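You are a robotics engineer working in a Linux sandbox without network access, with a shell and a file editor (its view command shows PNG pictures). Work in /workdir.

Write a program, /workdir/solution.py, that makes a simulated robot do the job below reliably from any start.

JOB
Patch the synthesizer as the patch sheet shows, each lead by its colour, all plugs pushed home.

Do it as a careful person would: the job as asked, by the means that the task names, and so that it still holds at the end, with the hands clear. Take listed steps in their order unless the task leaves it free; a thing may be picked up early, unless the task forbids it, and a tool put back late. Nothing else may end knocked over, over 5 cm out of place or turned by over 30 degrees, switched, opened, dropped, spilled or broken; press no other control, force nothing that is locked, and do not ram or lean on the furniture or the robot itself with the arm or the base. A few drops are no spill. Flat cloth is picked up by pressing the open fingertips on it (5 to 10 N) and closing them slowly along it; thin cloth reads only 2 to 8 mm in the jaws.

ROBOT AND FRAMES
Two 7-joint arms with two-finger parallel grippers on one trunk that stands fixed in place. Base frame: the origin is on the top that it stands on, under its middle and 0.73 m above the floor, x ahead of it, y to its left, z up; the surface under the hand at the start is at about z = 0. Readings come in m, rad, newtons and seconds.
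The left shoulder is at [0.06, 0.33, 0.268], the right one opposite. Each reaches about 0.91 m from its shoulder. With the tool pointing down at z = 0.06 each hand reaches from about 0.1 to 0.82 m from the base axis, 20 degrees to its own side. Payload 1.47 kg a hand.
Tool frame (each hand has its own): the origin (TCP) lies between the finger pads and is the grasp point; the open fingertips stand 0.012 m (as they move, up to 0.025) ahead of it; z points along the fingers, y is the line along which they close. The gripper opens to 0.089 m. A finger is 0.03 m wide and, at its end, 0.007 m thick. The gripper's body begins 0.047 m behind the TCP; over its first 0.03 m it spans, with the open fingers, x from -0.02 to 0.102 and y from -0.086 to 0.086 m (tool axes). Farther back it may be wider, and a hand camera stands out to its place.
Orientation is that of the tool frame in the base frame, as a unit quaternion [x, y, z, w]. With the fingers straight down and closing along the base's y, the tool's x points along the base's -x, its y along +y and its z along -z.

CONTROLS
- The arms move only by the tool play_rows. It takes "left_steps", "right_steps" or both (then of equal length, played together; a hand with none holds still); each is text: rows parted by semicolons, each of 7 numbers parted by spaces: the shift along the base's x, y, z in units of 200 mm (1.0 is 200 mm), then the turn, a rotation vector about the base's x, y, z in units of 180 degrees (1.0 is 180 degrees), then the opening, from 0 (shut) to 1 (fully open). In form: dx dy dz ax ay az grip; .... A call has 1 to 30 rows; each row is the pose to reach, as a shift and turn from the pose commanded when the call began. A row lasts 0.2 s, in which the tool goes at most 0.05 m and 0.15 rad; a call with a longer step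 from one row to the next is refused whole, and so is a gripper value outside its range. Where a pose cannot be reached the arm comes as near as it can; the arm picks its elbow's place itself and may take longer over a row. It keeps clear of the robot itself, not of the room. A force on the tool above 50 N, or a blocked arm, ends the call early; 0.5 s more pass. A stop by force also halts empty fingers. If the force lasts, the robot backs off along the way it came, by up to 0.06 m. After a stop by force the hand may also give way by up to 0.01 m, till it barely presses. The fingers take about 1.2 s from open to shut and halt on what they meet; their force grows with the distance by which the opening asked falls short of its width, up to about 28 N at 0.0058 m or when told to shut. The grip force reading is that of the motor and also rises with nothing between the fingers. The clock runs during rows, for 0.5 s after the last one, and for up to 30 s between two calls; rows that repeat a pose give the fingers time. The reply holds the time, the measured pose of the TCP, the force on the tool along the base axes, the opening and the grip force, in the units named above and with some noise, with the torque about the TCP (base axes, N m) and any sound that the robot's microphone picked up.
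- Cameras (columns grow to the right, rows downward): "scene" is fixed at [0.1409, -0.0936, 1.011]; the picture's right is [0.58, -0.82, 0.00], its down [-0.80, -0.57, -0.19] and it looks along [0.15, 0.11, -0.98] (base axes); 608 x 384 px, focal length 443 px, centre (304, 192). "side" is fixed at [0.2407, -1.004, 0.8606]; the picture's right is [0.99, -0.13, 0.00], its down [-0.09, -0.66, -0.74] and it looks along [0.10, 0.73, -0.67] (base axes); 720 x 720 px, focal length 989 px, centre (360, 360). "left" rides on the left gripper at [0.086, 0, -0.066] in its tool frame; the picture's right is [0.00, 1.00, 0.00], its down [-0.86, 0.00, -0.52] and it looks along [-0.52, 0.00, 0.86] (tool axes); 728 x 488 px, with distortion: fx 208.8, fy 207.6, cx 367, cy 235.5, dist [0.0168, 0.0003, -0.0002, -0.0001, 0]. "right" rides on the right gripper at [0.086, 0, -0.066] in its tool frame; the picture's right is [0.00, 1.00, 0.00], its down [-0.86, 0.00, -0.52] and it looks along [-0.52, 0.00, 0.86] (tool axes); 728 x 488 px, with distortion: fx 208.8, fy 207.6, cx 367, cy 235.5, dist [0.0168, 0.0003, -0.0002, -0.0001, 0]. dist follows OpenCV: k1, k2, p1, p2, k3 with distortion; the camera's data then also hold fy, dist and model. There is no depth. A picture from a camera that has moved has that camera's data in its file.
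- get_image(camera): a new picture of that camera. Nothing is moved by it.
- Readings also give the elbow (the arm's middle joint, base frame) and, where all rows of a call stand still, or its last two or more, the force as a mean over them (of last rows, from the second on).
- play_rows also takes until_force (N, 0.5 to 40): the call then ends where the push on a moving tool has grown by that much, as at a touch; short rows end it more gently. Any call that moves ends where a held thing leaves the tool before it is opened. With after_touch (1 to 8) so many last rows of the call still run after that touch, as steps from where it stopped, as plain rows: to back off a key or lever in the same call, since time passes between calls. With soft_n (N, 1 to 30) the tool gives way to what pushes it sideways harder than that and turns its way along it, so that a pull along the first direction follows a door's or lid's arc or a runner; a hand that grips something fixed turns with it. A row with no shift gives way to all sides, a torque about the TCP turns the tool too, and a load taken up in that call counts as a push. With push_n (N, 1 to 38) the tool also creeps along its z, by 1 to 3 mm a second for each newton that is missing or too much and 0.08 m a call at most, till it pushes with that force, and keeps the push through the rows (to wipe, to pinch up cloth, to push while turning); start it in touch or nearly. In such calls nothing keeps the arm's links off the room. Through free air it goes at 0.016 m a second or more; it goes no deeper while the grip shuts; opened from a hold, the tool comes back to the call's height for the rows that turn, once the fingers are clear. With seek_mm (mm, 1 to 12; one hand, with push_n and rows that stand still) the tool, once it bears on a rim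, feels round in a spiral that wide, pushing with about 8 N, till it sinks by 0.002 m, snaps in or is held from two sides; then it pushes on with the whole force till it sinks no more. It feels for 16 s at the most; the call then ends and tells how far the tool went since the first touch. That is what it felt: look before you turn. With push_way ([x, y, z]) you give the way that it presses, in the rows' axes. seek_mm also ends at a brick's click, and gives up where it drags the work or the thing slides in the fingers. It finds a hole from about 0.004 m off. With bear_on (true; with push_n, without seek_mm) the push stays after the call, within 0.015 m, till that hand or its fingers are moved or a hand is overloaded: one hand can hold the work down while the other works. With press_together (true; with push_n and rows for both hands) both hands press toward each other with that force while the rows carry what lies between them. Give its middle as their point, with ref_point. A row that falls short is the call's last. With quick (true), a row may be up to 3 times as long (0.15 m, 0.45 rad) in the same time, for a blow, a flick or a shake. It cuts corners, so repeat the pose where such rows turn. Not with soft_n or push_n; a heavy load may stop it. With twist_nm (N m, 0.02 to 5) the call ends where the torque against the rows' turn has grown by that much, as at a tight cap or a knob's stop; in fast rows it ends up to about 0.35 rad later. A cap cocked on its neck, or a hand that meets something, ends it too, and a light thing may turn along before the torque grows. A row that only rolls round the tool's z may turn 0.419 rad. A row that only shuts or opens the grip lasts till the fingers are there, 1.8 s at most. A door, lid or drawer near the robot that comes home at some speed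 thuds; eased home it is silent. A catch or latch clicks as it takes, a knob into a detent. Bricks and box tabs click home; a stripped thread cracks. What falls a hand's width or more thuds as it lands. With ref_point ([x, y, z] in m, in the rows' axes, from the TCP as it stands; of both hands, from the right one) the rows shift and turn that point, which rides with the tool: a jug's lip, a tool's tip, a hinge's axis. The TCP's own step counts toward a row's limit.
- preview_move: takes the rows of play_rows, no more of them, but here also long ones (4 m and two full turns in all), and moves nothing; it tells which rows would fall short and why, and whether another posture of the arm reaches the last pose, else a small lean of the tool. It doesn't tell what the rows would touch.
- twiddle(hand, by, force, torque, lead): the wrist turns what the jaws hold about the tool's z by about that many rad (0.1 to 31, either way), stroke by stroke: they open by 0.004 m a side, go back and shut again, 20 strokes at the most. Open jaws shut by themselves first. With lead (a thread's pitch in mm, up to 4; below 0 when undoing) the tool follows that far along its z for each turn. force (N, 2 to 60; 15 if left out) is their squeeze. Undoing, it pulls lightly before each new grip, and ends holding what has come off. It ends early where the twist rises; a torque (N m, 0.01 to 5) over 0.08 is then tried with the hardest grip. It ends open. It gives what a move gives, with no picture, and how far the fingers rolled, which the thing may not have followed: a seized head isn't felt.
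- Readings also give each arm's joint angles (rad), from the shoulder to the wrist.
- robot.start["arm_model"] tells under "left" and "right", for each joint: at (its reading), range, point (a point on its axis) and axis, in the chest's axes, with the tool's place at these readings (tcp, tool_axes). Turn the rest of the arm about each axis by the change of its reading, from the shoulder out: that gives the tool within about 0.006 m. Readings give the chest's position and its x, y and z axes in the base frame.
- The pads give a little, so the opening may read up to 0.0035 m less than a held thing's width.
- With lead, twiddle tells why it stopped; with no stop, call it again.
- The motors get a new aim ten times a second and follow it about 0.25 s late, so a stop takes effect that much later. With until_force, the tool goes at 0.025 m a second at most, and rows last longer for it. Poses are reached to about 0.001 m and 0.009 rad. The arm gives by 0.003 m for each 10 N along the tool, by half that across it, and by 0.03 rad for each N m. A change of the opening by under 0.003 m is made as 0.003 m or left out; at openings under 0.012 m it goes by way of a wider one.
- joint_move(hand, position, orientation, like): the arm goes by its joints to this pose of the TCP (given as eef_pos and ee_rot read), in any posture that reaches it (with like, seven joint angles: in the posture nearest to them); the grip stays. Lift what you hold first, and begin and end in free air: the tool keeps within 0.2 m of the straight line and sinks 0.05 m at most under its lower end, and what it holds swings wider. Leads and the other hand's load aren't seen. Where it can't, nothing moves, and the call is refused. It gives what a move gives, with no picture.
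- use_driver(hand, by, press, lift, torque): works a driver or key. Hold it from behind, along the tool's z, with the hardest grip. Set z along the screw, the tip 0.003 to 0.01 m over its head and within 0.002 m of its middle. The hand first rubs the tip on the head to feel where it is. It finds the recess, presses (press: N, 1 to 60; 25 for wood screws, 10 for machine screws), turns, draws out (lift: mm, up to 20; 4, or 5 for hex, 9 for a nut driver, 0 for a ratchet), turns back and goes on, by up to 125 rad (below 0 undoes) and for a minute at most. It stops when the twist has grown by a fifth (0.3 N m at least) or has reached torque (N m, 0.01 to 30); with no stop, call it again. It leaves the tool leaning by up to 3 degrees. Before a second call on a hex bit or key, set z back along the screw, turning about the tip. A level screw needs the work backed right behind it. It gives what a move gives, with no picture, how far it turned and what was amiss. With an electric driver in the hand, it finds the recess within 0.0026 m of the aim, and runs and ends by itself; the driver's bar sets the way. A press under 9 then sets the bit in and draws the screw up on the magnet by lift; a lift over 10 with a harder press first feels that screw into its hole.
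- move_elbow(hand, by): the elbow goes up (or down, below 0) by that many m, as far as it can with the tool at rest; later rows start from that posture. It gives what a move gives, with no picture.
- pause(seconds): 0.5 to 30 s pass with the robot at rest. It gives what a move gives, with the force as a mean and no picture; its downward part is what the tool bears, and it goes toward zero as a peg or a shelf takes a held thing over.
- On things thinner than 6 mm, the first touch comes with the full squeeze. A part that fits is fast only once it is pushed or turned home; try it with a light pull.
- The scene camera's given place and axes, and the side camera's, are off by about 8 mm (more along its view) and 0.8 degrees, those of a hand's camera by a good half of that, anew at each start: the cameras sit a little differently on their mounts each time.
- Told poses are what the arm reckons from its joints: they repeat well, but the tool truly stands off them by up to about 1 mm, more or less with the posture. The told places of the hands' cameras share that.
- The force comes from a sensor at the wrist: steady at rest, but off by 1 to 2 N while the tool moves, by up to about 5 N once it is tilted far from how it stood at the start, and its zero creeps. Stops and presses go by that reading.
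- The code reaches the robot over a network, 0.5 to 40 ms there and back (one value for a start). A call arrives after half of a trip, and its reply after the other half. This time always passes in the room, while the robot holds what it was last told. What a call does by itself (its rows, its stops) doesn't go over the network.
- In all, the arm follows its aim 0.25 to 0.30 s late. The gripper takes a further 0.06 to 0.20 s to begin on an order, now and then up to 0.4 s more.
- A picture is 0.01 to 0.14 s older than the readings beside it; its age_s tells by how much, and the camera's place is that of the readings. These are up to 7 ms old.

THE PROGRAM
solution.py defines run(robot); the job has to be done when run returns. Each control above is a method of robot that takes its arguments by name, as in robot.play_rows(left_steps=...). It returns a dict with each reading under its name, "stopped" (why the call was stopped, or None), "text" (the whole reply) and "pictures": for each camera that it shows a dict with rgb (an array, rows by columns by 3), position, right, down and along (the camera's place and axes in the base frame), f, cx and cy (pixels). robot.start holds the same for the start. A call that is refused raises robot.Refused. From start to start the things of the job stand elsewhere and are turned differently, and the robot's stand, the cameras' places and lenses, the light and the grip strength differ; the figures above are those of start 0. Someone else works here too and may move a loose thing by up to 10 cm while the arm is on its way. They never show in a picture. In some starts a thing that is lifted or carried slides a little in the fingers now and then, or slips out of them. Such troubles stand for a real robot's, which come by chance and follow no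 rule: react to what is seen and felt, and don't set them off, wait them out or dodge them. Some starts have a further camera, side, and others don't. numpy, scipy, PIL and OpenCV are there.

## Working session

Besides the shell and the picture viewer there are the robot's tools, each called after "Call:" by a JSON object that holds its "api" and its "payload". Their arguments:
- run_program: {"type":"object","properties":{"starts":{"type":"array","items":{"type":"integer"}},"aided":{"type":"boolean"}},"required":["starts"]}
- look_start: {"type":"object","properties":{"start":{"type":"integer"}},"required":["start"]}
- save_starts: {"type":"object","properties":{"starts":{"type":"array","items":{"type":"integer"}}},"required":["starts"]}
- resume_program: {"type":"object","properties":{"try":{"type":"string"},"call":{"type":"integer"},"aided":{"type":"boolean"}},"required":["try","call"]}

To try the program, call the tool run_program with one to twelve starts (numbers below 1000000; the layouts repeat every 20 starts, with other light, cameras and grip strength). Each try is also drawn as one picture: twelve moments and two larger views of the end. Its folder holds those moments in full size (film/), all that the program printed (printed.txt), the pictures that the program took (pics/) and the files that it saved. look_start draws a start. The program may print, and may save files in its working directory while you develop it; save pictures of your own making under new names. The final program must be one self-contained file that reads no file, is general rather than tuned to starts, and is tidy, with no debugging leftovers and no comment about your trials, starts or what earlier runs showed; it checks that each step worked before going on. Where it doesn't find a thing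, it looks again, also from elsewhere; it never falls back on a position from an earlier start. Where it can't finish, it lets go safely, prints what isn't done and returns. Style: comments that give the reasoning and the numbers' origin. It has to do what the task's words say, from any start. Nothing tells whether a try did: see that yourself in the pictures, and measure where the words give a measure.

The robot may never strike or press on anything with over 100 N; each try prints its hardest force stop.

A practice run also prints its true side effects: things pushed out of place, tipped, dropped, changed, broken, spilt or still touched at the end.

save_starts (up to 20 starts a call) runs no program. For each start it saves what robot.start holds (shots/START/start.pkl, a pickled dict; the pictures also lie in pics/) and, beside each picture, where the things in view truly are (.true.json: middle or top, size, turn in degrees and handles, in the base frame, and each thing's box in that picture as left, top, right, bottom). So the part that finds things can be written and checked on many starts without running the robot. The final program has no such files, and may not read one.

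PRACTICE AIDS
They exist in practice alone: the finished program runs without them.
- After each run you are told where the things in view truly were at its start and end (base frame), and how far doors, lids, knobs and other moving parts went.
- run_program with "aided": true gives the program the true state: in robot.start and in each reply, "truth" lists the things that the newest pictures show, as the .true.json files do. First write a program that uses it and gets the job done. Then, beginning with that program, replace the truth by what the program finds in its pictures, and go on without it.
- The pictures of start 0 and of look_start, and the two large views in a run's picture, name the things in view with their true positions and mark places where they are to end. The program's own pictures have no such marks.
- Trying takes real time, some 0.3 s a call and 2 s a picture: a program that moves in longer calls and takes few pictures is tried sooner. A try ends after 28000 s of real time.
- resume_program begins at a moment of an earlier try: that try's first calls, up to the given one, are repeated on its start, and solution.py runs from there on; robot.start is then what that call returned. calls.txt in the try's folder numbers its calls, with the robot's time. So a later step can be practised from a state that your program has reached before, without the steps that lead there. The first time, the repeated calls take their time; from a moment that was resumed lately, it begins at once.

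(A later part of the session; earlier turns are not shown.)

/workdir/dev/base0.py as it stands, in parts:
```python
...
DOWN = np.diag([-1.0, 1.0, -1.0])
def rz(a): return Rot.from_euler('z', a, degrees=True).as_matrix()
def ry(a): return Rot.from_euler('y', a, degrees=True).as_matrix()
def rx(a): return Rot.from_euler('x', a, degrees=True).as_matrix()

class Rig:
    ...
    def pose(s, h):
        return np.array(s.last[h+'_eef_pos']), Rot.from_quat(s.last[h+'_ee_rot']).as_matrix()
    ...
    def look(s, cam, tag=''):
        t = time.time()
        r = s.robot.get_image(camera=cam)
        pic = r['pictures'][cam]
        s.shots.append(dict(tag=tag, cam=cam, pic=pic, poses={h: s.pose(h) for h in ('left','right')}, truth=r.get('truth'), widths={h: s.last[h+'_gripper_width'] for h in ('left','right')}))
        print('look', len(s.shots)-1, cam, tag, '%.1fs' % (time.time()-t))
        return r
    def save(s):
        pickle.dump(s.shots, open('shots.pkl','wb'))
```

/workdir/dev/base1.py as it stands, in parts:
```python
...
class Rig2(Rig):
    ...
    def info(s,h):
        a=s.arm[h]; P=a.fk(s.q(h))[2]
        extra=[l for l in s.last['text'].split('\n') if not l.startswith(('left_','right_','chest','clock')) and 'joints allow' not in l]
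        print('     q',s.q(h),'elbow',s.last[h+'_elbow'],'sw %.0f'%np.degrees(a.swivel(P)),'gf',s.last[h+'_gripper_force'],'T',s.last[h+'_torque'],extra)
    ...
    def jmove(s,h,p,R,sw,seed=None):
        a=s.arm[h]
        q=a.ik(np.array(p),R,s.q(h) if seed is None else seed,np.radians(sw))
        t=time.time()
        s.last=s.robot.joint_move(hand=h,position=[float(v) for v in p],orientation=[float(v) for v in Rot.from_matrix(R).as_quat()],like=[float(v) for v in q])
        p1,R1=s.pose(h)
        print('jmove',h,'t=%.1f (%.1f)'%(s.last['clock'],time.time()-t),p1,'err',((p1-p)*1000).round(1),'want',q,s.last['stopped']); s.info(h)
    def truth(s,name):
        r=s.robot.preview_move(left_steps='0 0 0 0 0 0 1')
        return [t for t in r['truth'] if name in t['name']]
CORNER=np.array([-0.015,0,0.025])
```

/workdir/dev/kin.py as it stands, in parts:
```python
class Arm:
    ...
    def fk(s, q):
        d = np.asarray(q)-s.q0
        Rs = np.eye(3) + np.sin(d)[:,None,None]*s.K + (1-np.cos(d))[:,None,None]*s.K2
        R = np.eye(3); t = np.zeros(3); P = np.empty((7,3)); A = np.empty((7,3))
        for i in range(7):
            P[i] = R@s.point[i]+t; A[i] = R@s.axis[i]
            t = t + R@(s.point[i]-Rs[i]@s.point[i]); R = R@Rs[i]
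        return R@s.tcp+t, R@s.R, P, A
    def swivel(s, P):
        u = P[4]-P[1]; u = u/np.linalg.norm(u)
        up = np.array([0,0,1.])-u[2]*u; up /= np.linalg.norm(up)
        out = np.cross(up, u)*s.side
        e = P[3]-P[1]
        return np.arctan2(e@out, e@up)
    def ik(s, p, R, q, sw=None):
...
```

Call:
{"api": "run_program", "payload": {"starts": [0], "aided": true}}

```text
start 0: the program ran to its end; ended at 81 s after 97 calls; force stops 0; side effects: pressed on casing1 with the arm or base; picture: runs/003_start0/film.png
truly, at the start (base frame, m): yellow synthesizer lead middle [0.414, -0.238, 0.013]; yellow synthesizer plug middle [0.274, -0.216, 0.017], turned -90.0 degrees; yellow synthesizer plug middle [0.274, -0.26, 0.017], turned -90.0 degrees; green synthesizer lead middle [0.414, 0.287, 0.013]; green synthesizer plug middle [0.273, 0.309, 0.017], turned -90.0 degrees; green synthesizer plug middle [0.273, 0.265, 0.017], turned -90.0 degrees; red synthesizer lead middle [0.414, -0.333, 0.013]; red synthesizer plug middle [0.274, -0.311, 0.017], turned -90.0 degrees; red synthesizer plug middle [0.274, -0.355, 0.017], turned -90.0 degrees; blue synthesizer lead middle [0.414, 0.192, 0.013]; blue synthesizer plug middle [0.273, 0.214, 0.017], turned -90.0 degrees; blue synthesizer plug middle [0.273, 0.17, 0.017], turned -90.0 degrees; desktop synthesizer middle [0.37, -0.023, 0.045], turned -90.0 degrees; synthesizer kit board middle [0.37, -0.023, 0.005], turned -90.0 degrees; patch sheet middle [0.65, -0.045, 0.133], turned -91.0 degrees
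truly, at the end (base frame, m): yellow synthesizer lead middle [0.414, -0.238, 0.013]; yellow synthesizer plug middle [0.274, -0.216, 0.017], turned -90.0 degrees; yellow synthesizer plug middle [0.274, -0.26, 0.017], turned -90.0 degrees; green synthesizer lead middle [0.414, 0.287, 0.013]; green synthesizer plug middle [0.273, 0.309, 0.017], turned -90.0 degrees; green synthesizer plug middle [0.273, 0.265, 0.017], turned -90.0 degrees; red synthesizer lead middle [0.414, -0.333, 0.013]; red synthesizer plug middle [0.274, -0.311, 0.017], turned -90.0 degrees; red synthesizer plug middle [0.274, -0.355, 0.017], turned -90.0 degrees; blue synthesizer lead middle [0.414, 0.192, 0.013]; blue synthesizer plug middle [0.273, 0.214, 0.017], turned -90.0 degrees; blue synthesizer plug middle [0.273, 0.17, 0.017], turned -90.0 degrees; desktop synthesizer middle [0.37, -0.023, 0.045], turned -90.0 degrees; synthesizer kit board middle [0.37, -0.023, 0.005], turned -90.0 degrees
ant on something, up to 39 N', 'hardest press of base, trunk or arm so far: 199 N', 'stops so far: 29', 'stopped in row 2 (left hand): the arm was blocked (forearm on something outside); the commanded pose is now the measured one']
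look 22 left in 0.6s
look 23 side  0.6s
[{'name': 'yellow synthesizer plug', 'centre': [0.274, -0.216, 0.017], 'size': [0.015, 0.015, 0.078], 'yaw': -90.0, 'tilt': 90, 'foot_top_z': [0.009, 0.024]}, {'name': 'yellow synthesizer plug', 'centre': [0.274, -0.26, 0.017], 'size': [0.015, 0.015, 0.078], 'yaw': -90.0, 'tilt': 90, 'foot_top_z': [0.009, 0.024]}, {'name': 'green synthesizer plug', 'centre': [0.273, 0.309, 0.017], 'size': [0.015, 0.015, 0.078], 'yaw': -90.0, 'tilt': 90, 'foot_top_z': [0.009, 0.024]}, {'name': 'green synthesizer plug', 'centre': [0.273, 0.265, 0.017], 'size': [0.015, 0.015, 0.078], 'yaw': -90.0, 'tilt': 90, 'foot_top_z': [0.009, 0.024]}, {'name': 'red synthesizer plug', 'centre': [0.274, -0.311, 0.017], 'size': [0.015, 0.015, 0.078], 'yaw': -90.0, 'tilt': 90, 'foot_top_z': [0.009, 0.024]}, {'name': 'red synthesizer plug', 'centre': [0.274, -0.355, 0.017], 'size': [0.015, 0.015, 0.078], 'yaw': -90.0, 'tilt': 90, 'foot_top_z': [0.009, 0.024]}, {'name': 'blue synthesizer plug', 'centre': [0.273, 0.214, 0.017], 'size': [0.015, 0.015, 0.078], 'yaw': -90.0, 'tilt': 90, 'foot_top_z': [0.009, 0.024]}, {'name': 'blue synthesizer plug', 'centre': [0.273, 0.17, 0.017], 'size': [0.015, 0.015, 0.078], 'yaw': -90.0, 'tilt': 90, 'foot_top_z': [0.009, 0.024]}]
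move left t=78.7 (0.6s) at [0.303 0.264 0.21 ] err [ 0.  -0.2 -0.1] rot 0.003 F [-1.0, 0.4, -0.1] w 0.0267 stop None
     q [-1.728  0.155  2.012  2.208 -0.052  1.744 -2.665] elbow [0.1029, 0.36, 0.561] sw 9 gf 0.0 T [-0.05, -0.11, 0.02] ['hardest press of base, trunk or arm so far: 199 N', 'stops so far: 29']
move left t=80.3 (0.6s) at [0.329 0.257 0.24 ] err [-0.6 -0.3  0.4] rot 0.002 F [-0.9, 0.5, -0.1] w 0.0267 stop None
     q [-1.695  0.021  1.946  2.056  0.01   1.838 -2.761] elbow [0.1099, 0.3229, 0.5609] sw 1 gf 0.1 T [-0.05, -0.09, 0.02] ['hardest press of base, trunk or arm so far: 199 N', 'stops so far: 29']
look 24 left out 0.6s
move left t=81.4 (0.4s) at [0.329 0.258 0.34 ] err [-0.1  0.8  0.1] rot 0.004 F [-0.4, 0.7, 0.4] w 0.0267 stop None
     q [-1.7    0.127  2.007  1.815 -0.021  2.117 -2.669] elbow [0.1049, 0.3512, 0.561] sw 8 gf 0.1 T [-0.09, -0.08, 0.05] ['hardest press of base, trunk or arm so far: 199 N', 'stops so far: 29']
look 25 side  0.6s
```

```bash
cd /workdir; grep -v "^\[{" runs/003_start0/printed.txt | cut -c1-420 | head -16; grep -v "^\[{" runs/003_start0/printed.txt | grep -n jmove | cut -c1-300
```

```text
move right t=1.4 (0.6s) at [ 0.329 -0.331  0.33 ] err [-0.9 -0.5 -0.3] rot 0.006 F [-0.3, -0.4, 0.2] w 0.0888 stop None
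     q [ 1.091 -1.016 -0.616  2.32  -0.52   1.716 -2.492] elbow [-0.0178, -0.5451, 0.459] sw 60 gf 0.0 T [0.04, -0.04, -0.01] []
jmove left t=3.9 (1.1) [0.3   0.214 0.158] err [-0.1  0.4  0.3] want [-0.702  0.241  1.001  2.195  0.082  1.644 -2.797] None
     q [-0.689  0.232  0.986  2.196  0.087  1.646 -2.803] elbow [0.1622, 0.3569, 0.547] sw 11 gf 0.0 T [-0.04, -0.12, 0.05] []
move left t=6.4 (0.8s) at [0.3   0.214 0.158] err [ 0.   0.  -0.1] rot 0.004 F [-0.9, 0.4, 0.3] w 0.0305 stop None
     q [-0.686  0.232  0.984  2.196  0.087  1.646 -2.803] elbow [0.1622, 0.357, 0.5459] sw 11 gf 0.0 T [-0.04, -0.12, 0.04] []
move left t=7.4 (0.5s) at [0.301 0.213 0.139] err [ 1.3 -1.3 81. ] rot 0.017 F [-1.2, -0.3, 0.3] w 0.0305 stop stopped in row 3 (left hand): the arm was blocked; the commanded pose is now the measured one
     q [-0.656  0.29   0.967  2.208  0.047  1.59  -2.772] elbow [0.1752, 0.364, 0.5399] sw 14 gf 0.0 T [0.03, -0.16, -0.03] ['the left forearm leant on something, up to 42 N', 'hardest press of base, trunk or arm so far: 38 N', 'stops so far: 1', 'stopped in row 3 (left hand): the arm was blocked; the commanded pose is now the measured one']
look 0 left pre 0.8s
move left t=9.0 (0.6s) at [0.301 0.212 0.127] err [ 1.4 -2.3 92.9] rot 0.020 F [-0.5, 0.1, 0.5] w 0.0305 stop stopped in row 6 (left hand): the arm was blocked; the commanded pose is now the measured one
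     q [-0.637  0.323  0.951  2.217  0.026  1.557 -2.752] elbow [0.183, 0.3682, 0.5361] sw 15 gf 0.0 T [-0.01, -0.11, 0.0] ['the left forearm leant on something, up to 45 N', 'hardest press of base, trunk or arm so far: 43 N', 'stops so far: 2', 'stopped in row 6 (left hand): the arm was blocked; the commanded pose is now the measured one']
corner at touch [0.292 0.212 0.099]
move left t=10.1 (0.4s) at [0.298 0.209 0.128] err [-1.6 -4.8 -0.2] rot 0.019 F [-0.8, 0.6, 0.2] w 0.0305 stop stopped in row 2 (left hand): the arm was blocked (forearm on something outside); the commanded pose is now the measured one
     q [-0.641  0.321  0.958  2.22   0.035  1.559 -2.77 ] elbow [0.183, 0.3682, 0.5361] sw 15 gf 0.0 T [-0.05, -0.1, 0.06] ['the left forearm leant on something, up to 55 N', 'hardest press of base, trunk or arm so far: 55 N', 'stops so far: 3', 'stopped in row 2 (left hand): the arm was blocked (forearm on something outside); the commanded pose is now the measured one']
look 1 side  0.6s
move left t=12.0 (0.6s) at [0.298 0.209 0.128] err [0. 0. 0.] rot 0.000 F [-0.8, 0.3, 0.3] w 0.0000 stop None
3:jmove left t=3.9 (1.1) [0.3   0.214 0.158] err [-0.1  0.4  0.3] want [-0.702  0.241  1.001  2.195  0.082  1.644 -2.797] None
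82:jmove left t=49.8 (0.8) [0.299 0.3   0.157] err [-0.8 -8.5 -0.8] want [-1.071  0.221  1.154  2.24  -0.074  1.684 -2.949] stopped (left hand): the arm was blocked (forearm on something outside); the commanded pose is now the measured one
```

```bash
cd /workdir; cat > dev/k2.py <<'E'
exec(open('dev/base0.py').read()); exec(open('dev/kin.py').read())
np.set_printoptions(precision=2,suppress=True,linewidth=200)
st=pickle.load(open('shots/0/start.pkl','rb'))
a=Arm(st,'left')
def show(tag,p,R,sws,seed):
    for sw in sws:
        q=a.ik(np.array(p),R,seed,np.radians(sw))
        if q is None: print(tag,sw,'none'); continue
        _,_,P,A=a.fk(q); print(tag,sw,q,'elbow',P[3],'bulge %.3f'%(P[3][1]+0.07*A[3][1]+0.05),'wrist',P[4],'d',np.linalg.norm(P[4]-P[1]).round(2))
for x,y in ((0.3,0.214),(0.3,0.31),(0.25,0.31),(0.3,0.41)):
    for rho in (0,10,20):
        show('pick %.2f %.2f rho%d'%(x,y,rho),[x,y,0.036],rx(rho)@ry(50)@DOWN,(-10,0),[0,0.3,0,2.3,0,1.3,-3])
for x,y in ((0.26,0.1),(0.31,0.2),(0.31,0.0),(0.37,-0.15)):
    for phi in (-30,0,30):
        show('ins %.2f %.2f phi%d'%(x,y,phi),[x-0.02,y,0.10],rz(phi)@ry(-40)@DOWN,(-15,),[1,0.3,0,2.3,-1,1,-1])
        show('   flip',[x-0.02,y,0.10],rz(phi)@ry(-40)@DOWN,(-15,),[1,0.3,0,2.3,2,-1,2.2])
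E
python3 dev/k2.py; grep -v "^\[{" runs/003_start0/printed.txt | grep "q \[" | cut -c1-110 | awk 'NR>5 && NR<16 || NR>38 && NR<54'
```

```text
pick 0.30 0.21 rho0 -10 [ 0.68  0.44 -0.42  2.23  0.35  1.4  -3.14] elbow [0.2  0.24 0.51] bulge 0.355 wrist [0.44 0.21 0.25] d 0.4
pick 0.30 0.21 rho0 0 [ 0.27  0.41 -0.    2.24  0.21  1.36 -3.01] elbow [0.22 0.29 0.52] bulge 0.403 wrist [0.44 0.22 0.25] d 0.4
pick 0.30 0.21 rho10 -10 [ 0.72  0.47 -0.4   2.2   0.28  1.42 -2.96] elbow [0.21 0.23 0.51] bulge 0.345 wrist [0.44 0.19 0.25] d 0.41
pick 0.30 0.21 rho10 0 [ 0.33  0.43 -0.    2.2   0.14  1.39 -2.83] elbow [0.22 0.28 0.51] bulge 0.392 wrist [0.44 0.2  0.25] d 0.4
pick 0.30 0.21 rho20 -10 [ 0.74  0.5  -0.37  2.15  0.21  1.46 -2.78] elbow [0.21 0.22 0.5 ] bulge 0.333 wrist [0.44 0.17 0.25] d 0.42
pick 0.30 0.21 rho20 0 [ 0.38  0.47 -0.    2.16  0.08  1.43 -2.65] elbow [0.23 0.26 0.51] bulge 0.378 wrist [0.45 0.18 0.25] d 0.42
pick 0.30 0.31 rho0 -10 [ 0.5   0.41 -0.45  2.29  0.18  1.36 -3.26] elbow [0.21 0.27 0.52] bulge 0.392 wrist [0.44 0.3  0.25] d 0.38
pick 0.30 0.31 rho0 0 [ 0.05  0.37 -0.    2.3   0.04  1.35 -3.12] elbow [0.22 0.32 0.52] bulge 0.442 wrist [0.44 0.31 0.25] d 0.38
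pick 0.30 0.31 rho10 -10 [ 0.55  0.42 -0.44  2.28  0.11  1.37 -3.07] elbow [0.21 0.26 0.52] bulge 0.382 wrist [0.44 0.28 0.25] d 0.38
pick 0.30 0.31 rho10 0 [ 0.11  0.38 -0.    2.28 -0.03  1.36 -2.93] elbow [0.22 0.31 0.52] bulge 0.432 wrist [0.44 0.29 0.25] d 0.38
pick 0.30 0.31 rho20 -10 [ 0.58  0.45 -0.41  2.26  0.05  1.39 -2.89] elbow [0.21 0.25 0.51] bulge 0.371 wrist [0.44 0.25 0.24] d 0.39
pick 0.30 0.31 rho20 0 [ 0.17  0.41 -0.    2.26 -0.09  1.39 -2.75] elbow [0.22 0.3  0.52] bulge 0.421 wrist [0.44 0.26 0.25] d 0.39
pick 0.25 0.31 rho0 -10 [ 0.67  0.32 -0.59  2.48  0.19  1.29 -3.27] elbow [0.18 0.27 0.53] bulge 0.390 wrist [0.39 0.3  0.25] d 0.33
pick 0.25 0.31 rho0 0 [ 0.06  0.26 -0.    2.48  0.04  1.27 -3.12] elbow [0.19 0.32 0.54] bulge 0.443 wrist [0.39 0.31 0.25] d 0.33
pick 0.25 0.31 rho10 -10 [ 0.72  0.33 -0.57  2.47  0.13  1.3  -3.07] elbow [0.18 0.26 0.53] bulge 0.380 wrist [0.39 0.28 0.25] d 0.33
pick 0.25 0.31 rho10 0 [ 0.12  0.27 -0.    2.47 -0.02  1.29 -2.92] elbow [0.19 0.31 0.54] bulge 0.433 wrist [0.39 0.29 0.25] d 0.33
pick 0.25 0.31 rho20 -10 [ 0.74  0.35 -0.53  2.45  0.07  1.31 -2.88] elbow [0.18 0.25 0.53] bulge 0.370 wrist [0.39 0.25 0.24] d 0.34
pick 0.25 0.31 rho20 0 [ 0.19  0.3  -0.    2.45 -0.07  1.31 -2.73] elbow [0.19 0.3  0.53] bulge 0.423 wrist [0.39 0.27 0.25] d 0.34
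pick 0.30 0.41 rho0 -10 [ 0.25  0.43 -0.43  2.27 -0.01  1.34 -3.37] elbow [0.22 0.31 0.52] bulge 0.430 wrist [0.44 0.39 0.25] d 0.39
pick 0.30 0.41 rho0 0 [-0.19  0.39 -0.    2.27 -0.15  1.35 -3.23] elbow [0.22 0.36 0.52] bulge 0.479 wrist [0.44 0.4  0.25] d 0.39
pick 0.30 0.41 rho10 -10 [ 0.31  0.42 -0.44  2.29 -0.07  1.32 -3.18] elbow [0.22 0.3  0.52] bulge 0.420 wrist [0.44 0.37 0.25] d 0.38
pick 0.30 0.41 rho10 0 [-0.13  0.38 -0.    2.28 -0.22  1.35 -3.04] elbow [0.22 0.35 0.52] bulge 0.470 wrist [0.44 0.38 0.25] d 0.38
pick 0.30 0.41 rho20 -10 [ 0.36  0.43 -0.42  2.29 -0.14  1.32 -2.99] elbow [0.22 0.29 0.51] bulge 0.411 wrist [0.44 0.35 0.24] d 0.38
pick 0.30 0.41 rho20 0 [-0.07  0.4  -0.    2.28 -0.28  1.36 -2.85] elbow [0.22 0.34 0.52] bulge 0.461 wrist [0.44 0.36 0.24] d 0.38
ins 0.26 0.10 phi-30 -15 [ 3.56  0.6  -2.7   3.02 -2.04 -0.02 -0.74] elbow [-0.07  0.36  0.54] bulge 0.459 wrist [0.17 0.2  0.33] d 0.18
   flip -15 [ 3.9   0.31 -2.15  3.16  1.34 -0.41  3.  ] elbow [-0.01  0.34  0.56] bulge 0.380 wrist [0.05 0.2  0.24] d 0.13
ins 0.26 0.10 phi0 -15 [ 3.91  0.54 -2.63  3.03 -0.89  0.53 -1.12] elbow [-0.04  0.39  0.54] bulge 0.461 wrist [0.11 0.17 0.31] d 0.17
   flip -15 [ 2.72  0.3  -1.06  2.67  2.27 -0.58  2.46] elbow [-0.02  0.24  0.54] bulge 0.285 wrist [0.04 0.05 0.25] d 0.28
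ins 0.26 0.10 phi30 -15 [ 3.59  0.33 -2.24  2.77 -0.56  0.86 -0.88] elbow [-0.02  0.32  0.56] bulge 0.387 wrist [0.11 0.09 0.32] d 0.25
   flip -15 [ 2.1   0.44 -0.65  2.31  2.64 -0.84  2.39] elbow [0.01 0.17 0.51] bulge 0.227 wrist [ 0.09 -0.05  0.25] d 0.38
ins 0.31 0.20 phi-30 -15 [ 3.64  0.64 -2.72  3.07 -3.69 -0.01  0.95] elbow [-0.07  0.38  0.53] bulge 0.472 wrist [0.15 0.21 0.32] d 0.16
   flip -15 none
ins 0.31 0.20 phi0 -15 [ 3.61  0.95 -2.82  3.33 -0.78  0.26 -1.7 ] elbow [-0.13  0.41  0.48] bulge 0.513 wrist [0.12 0.28 0.28] d 0.09
   flip -15 [ 3.48  0.28 -1.96  3.06  1.86 -0.46  2.75] elbow [-0.01  0.3   0.56] bulge 0.359 wrist [0.08 0.17 0.24] d 0.16
ins 0.31 0.20 phi30 -15 [ 3.69  0.58 -2.67  3.05 -0.73  0.69 -1.07] elbow [-0.06  0.37  0.54] bulge 0.461 wrist [0.14 0.19 0.31] d 0.17
   flip -15 [ 2.32  0.31 -1.03  2.65  2.42 -0.65  2.47] elbow [0.02 0.22 0.54] bulge 0.283 wrist [0.14 0.06 0.25] d 0.28
ins 0.31 0.00 phi-30 -15 [ 2.91  0.28 -1.97  2.64 -2.    0.05 -0.67] elbow [0.01 0.27 0.56] bulge 0.360 wrist [0.22 0.1  0.33] d 0.29
   flip -15 [ 2.68  0.27 -1.27  2.83  0.99 -0.36  3.08] elbow [-0.    0.24  0.55] bulge 0.303 wrist [0.1  0.1  0.24] d 0.23
ins 0.31 0.00 phi0 -15 [ 2.98  0.27 -1.8   2.65 -0.97  0.47 -1.08] elbow [0.   0.27 0.55] bulge 0.345 wrist [0.16 0.07 0.31] d 0.28
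   flip -15 [ 2.05  0.46 -0.62  2.25  2.33 -0.61  2.19] elbow [0.01 0.17 0.51] bulge 0.223 wrist [ 0.1  -0.06  0.26] d 0.39
ins 0.31 0.00 phi30 -15 [ 2.39  0.29 -1.14  2.4  -0.57  0.86 -0.94] elbow [0.02 0.22 0.54] bulge 0.294 wrist [ 0.15 -0.01  0.32] d 0.35
   flip -15 [ 1.73  0.66 -0.43  1.84  2.65 -0.97  2.21] elbow [0.05 0.11 0.47] bulge 0.174 wrist [ 0.15 -0.15  0.26] d 0.49
ins 0.37 -0.15 phi-30 -15 [ 1.72  0.39 -0.75  2.22 -1.29  0.1  -1.3 ] elbow [0.07 0.18 0.52] bulge 0.265 wrist [ 0.26 -0.01  0.3 ] d 0.4
   flip -15 [ 1.73  0.59 -0.48  1.88  2.34 -0.35  1.57] elbow [0.05 0.13 0.49] bulge 0.194 wrist [ 0.17 -0.14  0.29] d 0.48
ins 0.37 -0.15 phi0 -15 [ 1.78  0.46 -0.63  2.08 -0.78  0.57 -1.27] elbow [0.06 0.16 0.51] bulge 0.235 wrist [ 0.21 -0.08  0.3 ] d 0.44
   flip -15 [ 1.59  0.85 -0.35  1.41  2.57 -0.84  1.74] elbow [0.07 0.08 0.42] bulge 0.142 wrist [ 0.18 -0.22  0.28] d 0.57
ins 0.37 -0.15 phi30 -15 [ 1.65  0.62 -0.46  1.74 -0.49  1.04 -1.08] elbow [0.07 0.12 0.48] bulge 0.191 wrist [ 0.2  -0.16  0.31] d 0.51
   flip -15 none
     q [-0.641  0.321  0.958  2.22   0.035  1.559 -2.77 ] elbow [0.183, 0.3682, 0.5361] sw 15 gf 0.0 T [-0.05,
     q [-0.641  0.321  0.958  2.22   0.035  1.559 -2.768] elbow [0.183, 0.3682, 0.5361] sw 15 gf 22.3 T [-0.02
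     q [-0.705  0.15   1.     2.164  0.143  1.726 -2.833] elbow [0.1428, 0.343, 0.5531] sw 8 gf 22.2 T [0.0, -
     q [-0.723 -0.038  0.969  1.953  0.232  2.059 -2.897] elbow [0.1031, 0.3099, 0.562] sw -2 gf 22.5 T [0.0, 
     q [-0.201 -0.902  0.773  2.642  0.606  1.286 -2.812] elbow [-0.1349, 0.2531, 0.4791] sw -44 gf 22.6 T [-0
     q [ 0.096 -1.415  1.248  2.777  0.761  0.993 -2.381] elbow [-0.2301, 0.308, 0.3301] sw -81 gf 23.2 T [-0.
     q [ 0.124 -1.244  1.429  2.841  0.787  0.778 -2.241] elbow [-0.2199, 0.3118, 0.3692] sw -71 gf 23.0 T [0.
     q [ 0.122 -1.218  1.438  2.843  0.77   0.754 -2.218] elbow [-0.2172, 0.3111, 0.376] sw -69 gf 22.6 T [-0.
     q [ 0.126 -1.189  1.431  2.85   0.742  0.73  -2.196] elbow [-0.213, 0.3121, 0.3841] sw -68 gf 22.2 T [-0.
     q [ 0.152 -1.098  1.403  2.871  0.635  0.663 -2.117] elbow [-0.2021, 0.3179, 0.409] sw -62 gf 22.5 T [0.0
     q [-0.983  0.145  1.103  2.262 -0.065  1.649 -2.936] elbow [0.1348, 0.3588, 0.555] sw 8 gf 22.5 T [-0.01,
     q [-1.246  0.035  1.314  2.159  0.03   1.843 -3.068] elbow [0.1159, 0.3359, 0.56] sw 2 gf 23.0 T [0.05, -
     q [-1.677  0.079  1.772  2.128  0.005  1.902 -3.004] elbow [0.1102, 0.3478, 0.561] sw 5 gf 22.8 T [-0.01,
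     q [-1.796  0.087  1.923  2.143  0.     1.873 -2.939] elbow [0.106, 0.3482, 0.561] sw 5 gf 22.9 T [0.01, -
     q [-1.787  0.129  1.944  2.159 -0.012  1.854 -2.88 ] elbow [0.1037, 0.3591, 0.5609] sw 8 gf 22.9 T [-0.05
     q [-1.784  0.129  1.944  2.159 -0.012  1.85  -2.875] elbow [0.1037, 0.3591, 0.5609] sw 8 gf 22.4 T [-0.03
     q [-1.78   0.129  1.946  2.159 -0.012  1.847 -2.869] elbow [0.104, 0.3581, 0.561] sw 8 gf 22.6 T [-0.03, 
     q [-1.778  0.131  1.951  2.162 -0.016  1.84  -2.855] elbow [0.1041, 0.3589, 0.5609] sw 8 gf 22.5 T [0.03,
     q [-1.777  0.134  1.955  2.166 -0.019  1.836 -2.845] elbow [0.1041, 0.3589, 0.5609] sw 8 gf 23.1 T [0.0, 
     q [-1.775  0.133  1.957  2.166 -0.021  1.834 -2.841] elbow [0.1041, 0.3589, 0.5609] sw 8 gf 23.0 T [-0.03
     q [-1.77   0.134  1.962  2.169 -0.023  1.826 -2.826] elbow [0.1041, 0.3589, 0.5609] sw 8 gf 22.6 T [0.01,
     q [-1.766  0.138  1.97   2.173 -0.028  1.817 -2.808] elbow [0.1041, 0.3589, 0.5609] sw 8 gf 22.7 T [-0.02
     q [-1.765  0.141  1.972  2.175 -0.031  1.815 -2.8  ] elbow [0.1028, 0.3601, 0.5611] sw 8 gf 22.8 T [-0.03
     q [-1.761  0.14   1.974  2.176 -0.033  1.81  -2.793] elbow [0.104, 0.3589, 0.561] sw 8 gf 22.2 T [-0.05, 
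     q [-1.759  0.141  1.976  2.178 -0.033  1.805 -2.78 ] elbow [0.1031, 0.36, 0.5611] sw 8 gf 23.2 T [-0.01, 
```

```bash
cd /workdir; cat >> dev/base1.py <<'E'
class Rig3(Rig2):
    quiet=False
    def move(s,h,*a,**k):
        r=super().move(h,*a,**k)
        if r['stopped'] and 'blocked' in r['stopped']:
            s.save(); raise RuntimeError(r['stopped'])
        return r
    def travel(s,h,p,R,sw,hop=0.08,ang=0.5):
        a=s.arm[h]; p0,R0=s.pose(h); q=s.q(h); sw0=np.degrees(a.swivel(a.fk(q)[2]))
        w=Rot.from_matrix(R@R0.T).as_rotvec(); p=np.array(p,float)
        n=int(np.ceil(max(np.linalg.norm(p-p0)/hop,np.linalg.norm(w)/ang,1e-3)))
        for i in range(1,n+1):
            for k in range(1,6):
                f=(i-1+k/5)/n; pi=p0+(p-p0)*f; Ri=Rot.from_rotvec(w*f).as_matrix()@R0
                q=a.ik(pi,Ri,q,np.radians(sw0+(sw-sw0)*f))
            s.last=s.robot.joint_move(hand=h,position=[float(v) for v in pi],orientation=[float(v) for v in Rot.from_matrix(Ri).as_quat()],like=[float(v) for v in q])
            if s.last['stopped']: s.info(h); s.save(); raise RuntimeError(s.last['stopped'])
        print('travel',n,'t=%.1f'%s.last['clock'],s.pose(h)[0],'want',q,'F',s.last[h+'_wrist_force'],'w',s.last[h+'_gripper_width']); s.info(h)
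    def plugs(s,colour):
        for t in s.truth(colour+' synthesizer plug'): print('   TRUE',t['centre'],t['yaw'],t['tilt'],t['foot_top_z'])
E
cat > dev/e2.py <<'E'
def run(robot):
    g = Rig3(robot); h='right'
    g.travel('left',[0.40,0.2,0.33],DOWN,0)
    seed=np.array([-0.6,0.4,0.7,2.3,0,1.25,-2.8])
    beta=50
    def cycle(col, c, jack, first=False):
        Rp=ry(beta)@DOWN
        corner=np.array([c[0]+0.0175,c[1],0.010])
        p=corner-Rp@CORNER
        if first: g.jmove(h,p+[0,0,0.2],Rp,20,seed)
        else: g.travel(h,p+[0,0,0.2],Rp,25)
        g.move(h,grip=0.34,hold=5)
        g.travel(h,p+[0,0,0.05],Rp,25)
        g.move(h,p+[0,0,0.01],Rp,step=0.02); g.look(h,'pre')
        g.move(h,p-[0,0,0.004],Rp,step=0.002,until_force=3)
        p1,_=g.pose(h); print('corner at touch',(p1+g.pose(h)[1]@CORNER)*1000)
        g.move(h,[p[0],p[1],p1[2]+0.0012],Rp,hold=1)
        g.look('side')
        g.move(h,grip=0.0,hold=3)
        g.look(h,'held'); g.plugs(col)
        p1,R1=g.pose(h)
        tip=R1.T@(np.array([c[0]-0.039,c[1],0.0165])-p1); print('tip in tool',tip*1000)
        g.move(h,p1+[0,0,0.04],Rp,step=0.02); g.look(h,'lifted'); g.plugs(col)
        g.travel(h,p1+[0,0,0.15],Rp,25); g.look('side'); g.plugs(col)
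        Ri=rz(-20)@ry(beta-90)@DOWN
        pj=np.array(jack)-Ri@tip
        mid=(p1+pj)/2; mid[2]=0.19
        g.travel(h,mid,rz(-10)@DOWN,20); g.look('side')
        g.travel(h,pj+[0,0,0.05],Ri,15); g.look('side'); g.look(h,'above')
        g.move(h,pj+[0,0,0.004],Ri,step=0.02,hold=2); g.look(h,'near'); g.plugs(col)
        for i in range(1,19):
            g.move(h,pj+[0,0,0.004-0.002*i],Ri,hold=2)
            if g.last[h+'_wrist_force'][2]>25: break
        g.look(h,'in'); g.look('side'); g.plugs(col)
        g.move(h,grip=0.3,hold=4)
        p1,R1=g.pose(h)
        g.move(h,p1-0.04*R1[:,2],step=0.01); g.look(h,'out')
        g.travel(h,g.pose(h)[0]+[0,0,0.1],Ri,15); g.look('side'); g.plugs(col)
    cycle('yellow',[0.274,-0.26],[0.3638,0.0518,0.0665],True)
    cycle('red',[0.274,-0.355],[0.3638,-0.0483,0.0665])
    g.save()
E
cat dev/base0.py dev/kin.py dev/base1.py dev/e2.py > solution.py
```

```text
(no output)
```

Call:
{"api": "run_program", "payload": {"starts": [0], "aided": true}}

```text
start 0: the program ran to its end; ended at 110 s after 123 calls; force stops 0; side effects: none; picture: runs/004_start0/film.png
truly, at the start (base frame, m): yellow synthesizer lead middle [0.414, -0.238, 0.013]; yellow synthesizer plug middle [0.274, -0.216, 0.017], turned -90.0 degrees; yellow synthesizer plug middle [0.274, -0.26, 0.017], turned -90.0 degrees; green synthesizer lead middle [0.414, 0.287, 0.013]; green synthesizer plug middle [0.273, 0.309, 0.017], turned -90.0 degrees; green synthesizer plug middle [0.273, 0.265, 0.017], turned -90.0 degrees; red synthesizer lead middle [0.414, -0.333, 0.013]; red synthesizer plug middle [0.274, -0.311, 0.017], turned -90.0 degrees; red synthesizer plug middle [0.274, -0.355, 0.017], turned -90.0 degrees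; blue synthesizer lead middle [0.414, 0.192, 0.013]; blue synthesizer plug middle [0.273, 0.214, 0.017], turned -90.0 degrees; blue synthesizer plug middle [0.273, 0.17, 0.017], turned -90.0 degrees; desktop synthesizer middle [0.37, -0.023, 0.045], turned -90.0 degrees; synthesizer kit board middle [0.37, -0.023, 0.005], turned -90.0 degrees; patch sheet middle [0.65, -0.045, 0.133], turned -91.0 degrees
truly, at the end (base frame, m): yellow synthesizer lead middle [0.378, -0.099, 0.124]; yellow synthesizer plug middle [0.293, -0.219, 0.02], turned 104.0 degrees; yellow synthesizer plug middle [0.364, 0.052, 0.081], turned -118.0 degrees; green synthesizer lead middle [0.414, 0.287, 0.013]; green synthesizer plug middle [0.273, 0.309, 0.017], turned -90.0 degrees; green synthesizer plug middle [0.273, 0.265, 0.017], turned -90.0 degrees; red synthesizer lead middle [0.412, -0.154, 0.11]; red synthesizer plug middle [0.298, -0.255, 0.017], turned 136.0 degrees; red synthesizer plug middle [0.364, -0.048, 0.076], turned -111.0 degrees; blue synthesizer lead middle [0.414, 0.192, 0.013]; blue synthesizer plug middle [0.273, 0.214, 0.017], turned -90.0 degrees; blue synthesizer plug middle [0.273, 0.17, 0.017], turned -90.0 degrees; desktop synthesizer middle [0.369, -0.023, 0.045], turned -90.0 degrees; synthesizer kit board middle [0.369, -0.023, 0.005], turned -90.0 degrees; patch sheet middle [0.65, -0.045, 0.133], turned -91.0 degrees
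 0.11 ] err [ 0.4  0.5 -0.1] rot 0.006 F [1.5, 2.8, 10.1] w 0.0151 stop None
     q [-0.906  0.026  1.984  2.525 -1.066  0.848 -0.89 ] elbow [0.0903, -0.29, 0.5611] sw 1 gf 28.3 T [-0.09, -0.25, -0.06] []
move right t=99.1 (1.4s) at [ 0.345 -0.041  0.108] err [0.5 0.4 0.1] rot 0.006 F [3.0, 3.0, 11.0] w 0.0151 stop None
     q [-0.906  0.021  1.981  2.527 -1.059  0.836 -0.895] elbow [0.089, -0.2889, 0.5609] sw 1 gf 27.5 T [-0.08, -0.29, -0.03] []
move right t=100.2 (1.5s) at [ 0.344 -0.041  0.106] err [0.2 0.3 0.3] rot 0.003 F [5.8, 5.1, 9.9] w 0.0151 stop None
     q [-0.904  0.009  1.977  2.529 -1.059  0.826 -0.887] elbow [0.0871, -0.2861, 0.561] sw 0 gf 28.0 T [-0.07, -0.15, 0.03] []
move right t=101.4 (1.7s) at [ 0.344 -0.041  0.105] err [0.1 0.3 1.1] rot 0.005 F [3.8, 4.5, 14.0] w 0.0151 stop None
     q [-0.904 -0.002  1.976  2.531 -1.058  0.817 -0.881] elbow [0.0848, -0.284, 0.5611] sw -0 gf 27.8 T [-0.15, -0.27, -0.01] []
move right t=102.5 (1.3s) at [ 0.344 -0.041  0.102] err [0.3 0.4 0.3] rot 0.005 F [3.1, 4.0, 14.9] w 0.0151 stop None
     q [-0.902 -0.023  1.974  2.531 -1.049  0.801 -0.885] elbow [0.0809, -0.279, 0.56] sw -1 gf 27.8 T [-0.12, -0.39, 0.0] ['heard: snap']
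move right t=103.6 (0.9s) at [ 0.344 -0.041  0.102] err [0.4 0.6 2.1] rot 0.006 F [2.9, 2.6, 22.1] w 0.0151 stop None
     q [-0.902 -0.03   1.972  2.529 -1.035  0.798 -0.899] elbow [0.0799, -0.277, 0.5601] sw -2 gf 28.1 T [-0.2, -0.47, -0.05] []
look 22 right in 0.7s
look 23 side  0.7s
   TRUE [0.298, -0.255, 0.017] 136.0 82 [0.001, 0.034]
   TRUE [0.364, -0.048, 0.076] -111.0 1 [0.037, 0.115]
move right t=106.5 (1.4s) at [ 0.344 -0.041  0.102] err [-0.1  0.   0. ] rot 0.002 F [-0.7, 1.0, 0.6] w 0.0267 stop None
     q [-0.899 -0.028  1.969  2.529 -1.038  0.799 -0.897] elbow [0.08, -0.2781, 0.5598] sw -1 gf 0.1 T [-0.1, -0.01, -0.07] []
move right t=107.8 (0.5s) at [ 0.317 -0.036  0.126] err [-2.9 -4.2 -6.9] rot 0.020 F [-0.6, 1.1, 0.3] w 0.0267 stop None
     q [-0.857  0.162  2.035  2.522 -1.049  1.012 -0.874] elbow [0.111, -0.3169, 0.561] sw 9 gf 0.0 T [-0.13, -0.03, -0.08] []
look 24 right out 0.8s
travel 2 t=109.7 [ 0.317 -0.036  0.226] want [-1.186  0.367  2.467  2.432 -0.975  1.292 -1.037] F [-0.7, 1.4, 0.3] w 0.0267
     q [-1.094  0.401  2.389  2.431 -1.005  1.325 -1.018] elbow [0.1282, -0.3842, 0.553] sw 18 gf 0.1 T [-0.15, -0.05, -0.11] []
look 25 side  0.6s
   TRUE [0.298, -0.255, 0.017] 136.0 82 [0.001, 0.034]
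   TRUE [0.364, -0.048, 0.076] -111.0 1 [0.037, 0.115]
```

```bash
cd /workdir; python3 - <<'E'
import re
L=open('runs/004_start0/printed.txt').read().split('\n')
out=[]
for l in L:
    if l.startswith('look'): continue
    if l.startswith('     q'):
        m=re.search(r'sw (\S+) gf (\S+) T (\[.*?\]) (.*)',l); out[-1]+=' sw%s gf%s %s'%(m[1],m[2],m[4] if m[4]!='[]' else '')
    else: out.append(re.sub(r'move right t=\S+ \(\S+\) at |want \[.*?\]|rot \S+|stop None','',l))
print('\n'.join(o[:170] for o in out[2:68]))
E
python3 -c "
import cv2, numpy as np, pickle
S=pickle.load(open('runs/004_start0/shots.pkl','rb'))
L=[s['pic']['rgb'][150:630,180:620] for s in S if s['cam']=='side']
L=[L[i] for i in (0,1,2,3,4,6,7,8,9,11,12,13)]
cv2.imwrite('mine/z.png',cv2.convertScaleAbs(np.vstack([np.hstack(L[i:i+4]) for i in (0,4,8)])[...,::-1],alpha=1.4))
" 2>&1 | tail -1 ; python3 -c "
import cv2, numpy as np, pickle
S=pickle.load(open('runs/004_start0/shots.pkl','rb'))
L=[s['pic']['rgb'][150:630,180:620] for s in S if s['cam']=='side']
print(len(L))
cv2.imwrite('mine/z.png',cv2.convertScaleAbs(np.vstack([np.hstack(L[i:i+4]) for i in (0,4,8)])[...,::-1],alpha=1.4))
"
```

```text
[ 0.301 -0.261  0.238] err [ 0.   0.  -0.2]  F [1.0, -1.1, -0.8] w 0.0305  sw25 gf0.0 
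travel 2 t=10.6 [ 0.301 -0.26   0.087]  F [0.8, -0.8, -0.9] w 0.0305 sw25 gf0.1 
[ 0.301 -0.26   0.048] err [ 0.2  0.2 -0.1]  F [0.8, -1.0, -0.7] w 0.0305  sw28 gf0.1 
[ 0.301 -0.26   0.037] err [-0.1 -0.1  3. ]  F [1.5, -1.1, 0.0] w 0.0305 stop stopped in row 7 (right hand): the force on the tool changed by as much as was asked; the co
corner at touch [ 291.611 -260.106    8.965]
[ 0.301 -0.26   0.038] err [-0.1 -0.3 -0.1]  F [0.7, -1.0, -0.8] w 0.0305  sw29 gf0.0 
[ 0.301 -0.26   0.038] err [0. 0. 0.]  F [1.0, -1.1, -0.7] w 0.0151  sw29 gf27.7 
   TRUE [0.274, -0.216, 0.017] -90.0 90 [0.009, 0.024]
   TRUE [0.274, -0.26, 0.017] -90.0 90 [0.009, 0.024]
tip in tool [25.771  0.3   64.25 ]
[ 0.3   -0.26   0.078] err [-0.7  0.1  0.4]  F [0.9, -1.3, -1.1] w 0.0151  sw26 gf27.7 
   TRUE [0.274, -0.214, 0.016] -90.0 90 [0.008, 0.025]
   TRUE [0.273, -0.26, 0.057] -90.0 90 [0.05, 0.065]
travel 2 t=19.5 [ 0.301 -0.261  0.188]  F [0.9, -1.3, -1.7] w 0.0151 sw27 gf27.7 
   TRUE [0.272, -0.208, 0.017] -96.0 90 [0.006, 0.027]
   TRUE [0.274, -0.26, 0.167] -90.0 90 [0.159, 0.174]
travel 3 t=22.9 [ 0.322 -0.101  0.19 ]  F [0.1, 0.1, -0.5] w 0.0151 sw24 gf28.3 
travel 3 t=27.1 [0.344 0.059 0.183]  F [-0.5, 1.3, -0.1] w 0.0151 sw15 gf28.3 
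[0.343 0.059 0.135] err [-0.7  0.2 -0.9]  F [-0.7, 1.1, 0.0] w 0.0151  sw20 gf28.1 
   TRUE [0.293, -0.216, 0.023] 98.0 73 [0.003, 0.043]
   TRUE [0.362, 0.052, 0.108] -110.0 0 [0.069, 0.147]
[0.344 0.059 0.135] err [0.8 0.2 0.3]  F [-0.4, 1.1, -0.1] w 0.0151  sw21 gf27.8 
[0.343 0.059 0.133] err [-0.3  0.2  0.3]  F [0.2, 1.1, 1.3] w 0.0151  sw21 gf28.4 
[0.344 0.059 0.132] err [0.2 0.1 1.3]  F [1.2, 1.4, 3.4] w 0.0151  sw20 gf27.5 
[0.343 0.059 0.127] err [-0.3  0.  -1.4]  F [1.2, 2.4, 1.1] w 0.0151  sw21 gf28.1 
[0.343 0.059 0.126] err [-0.2  0.2 -0.6]  F [0.5, 3.4, 0.2] w 0.0151  sw21 gf28.4 
[0.344 0.059 0.125] err [ 0.1 -0.2  0.5]  F [-1.3, 3.2, 0.2] w 0.0151  sw21 gf27.5 
[0.343 0.059 0.123] err [-0.  -0.1  1. ]  F [0.9, 2.5, 3.0] w 0.0151  sw21 gf28.3 
[0.344 0.059 0.122] err [0.7 0.1 1.4]  F [0.3, 0.8, 5.5] w 0.0151  sw22 gf27.9 
[0.344 0.059 0.118] err [ 0.9  0.  -0.5]  F [1.6, 1.4, 4.8] w 0.0151  sw22 gf28.1 
[0.344 0.059 0.117] err [ 0.7 -0.4  0.9]  F [2.4, 2.1, 5.9] w 0.0151  sw22 gf27.9 
[0.344 0.059 0.116] err [0.9 0.  1.6]  F [3.2, 0.2, 9.4] w 0.0151  sw22 gf28.1 
[0.344 0.06  0.116] err [0.6 0.7 3.3]  F [3.3, -1.3, 17.4] w 0.0151  sw22 gf27.5 
[0.344 0.059 0.111] err [0.1 0.5 1. ]  F [3.6, 0.3, 18.1] w 0.0151  sw22 gf27.7 
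[0.344 0.06  0.11 ] err [0.1 0.8 1.6]  F [4.9, 0.8, 19.0] w 0.0151  sw23 gf27.3 
[0.344 0.059 0.103] err [ 0.2  0.4 -3.2]  F [5.8, 2.9, 13.2] w 0.0151  sw23 gf27.5 
[0.344 0.059 0.103] err [ 0.1  0.4 -1.3]  F [6.2, 4.4, 11.1] w 0.0151  sw23 gf28.1 
[0.343 0.059 0.103] err [-0.   0.4  0.6]  F [6.3, 4.5, 11.1] w 0.0151  sw23 gf27.6 
[0.343 0.059 0.103] err [-0.1  0.5  2.3]  F [6.2, 5.8, 15.5] w 0.0151  sw23 gf27.9 
   TRUE [0.293, -0.217, 0.023] 103.0 73 [0.004, 0.041]
   TRUE [0.364, 0.052, 0.081] -117.0 1 [0.042, 0.12]
[0.343 0.059 0.102] err [-0.2 -0.1 -0.1]  F [-0.4, 1.0, 0.3] w 0.0267  sw23 gf0.1 
[0.315 0.064 0.125] err [-3.9 -4.  -7.9]  F [-0.8, 1.2, 0.2] w 0.0267  sw21 gf0.0 
travel 2 t=55.3 [0.315 0.064 0.225]  F [-0.3, 0.9, 0.5] w 0.0267 sw13 gf0.0 
   TRUE [0.293, -0.217, 0.023] 103.0 73 [0.004, 0.042]
   TRUE [0.364, 0.052, 0.081] -118.0 1 [0.042, 0.12]
travel 6 t=63.0 [ 0.301 -0.355  0.237]  F [0.8, -1.1, -1.1] w 0.0267 sw30 gf0.0 
[ 0.301 -0.355  0.237] err [0.  0.1 0. ]  F [0.9, -1.0, -0.9] w 0.0300  sw30 gf0.1 
travel 2 t=66.9 [ 0.301 -0.355  0.088]  F [1.0, -1.2, -1.1] w 0.03 sw25 gf0.1 
[ 0.301 -0.355  0.047] err [-0.1 -0.1 -0.9]  F [1.0, -0.7, -0.9] w 0.0300  sw28 gf0.0 
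[ 0.302 -0.354  0.037] err [0.9 0.5 3. ]  F [1.1, -0.9, -0.4] w 0.0300 stop stopped in row 7 (right hand): the force on the tool changed by as much as was asked; the comm
corner at touch [ 292.291 -354.564    9.074]
[ 0.3   -0.356  0.038] err [-0.5 -0.6 -0.2]  F [0.9, -0.9, -1.0] w 0.0300  sw29 gf0.1 
[ 0.301 -0.356  0.037] err [ 0.1  0.  -0.1]  F [1.1, -0.9, -1.0] w 0.0151  sw29 gf28.2 
   TRUE [0.274, -0.311, 0.017] -90.0 90 [0.009, 0.024]
   TRUE [0.274, -0.355, 0.017] -90.0 90 [0.009, 0.024]
tip in tool [26.304  0.507 63.66 ]
[ 0.3   -0.355  0.077] err [-0.1  0.1 -0.1]  F [1.2, -1.2, -1.3] w 0.0151  sw25 gf28.0 
   TRUE [0.274, -0.31, 0.017] -90.0 90 [0.008, 0.025]
   TRUE [0.274, -0.355, 0.057] -90.0 90 [0.049, 0.064]
travel 2 t=76.0 [ 0.3   -0.355  0.187]  F [0.8, -1.0, -1.2] w 0.0151 sw27 gf27.8 
   TRUE [0.271, -0.303, 0.017] -95.0 90 [0.006, 0.027]
   TRUE [0.273, -0.355, 0.167] -90.0 90 [0.159, 0.174]
travel 2 t=78.7 [ 0.322 -0.199  0.19 ]  F [-0.1, 0.2, -0.1] w 0.0151 sw25 gf28.3 
travel 2 t=81.7 [ 0.344 -0.041  0.182]  F [-0.6, 1.5, 0.2] w 0.0151 sw17 gf28.3 
[ 0.344 -0.042  0.137] err [-0.  -0.4  0.3]  F [-0.6, 1.1, 0.0] w 0.0151  sw9 gf28.3 
IndexError: list index out of range
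12
```

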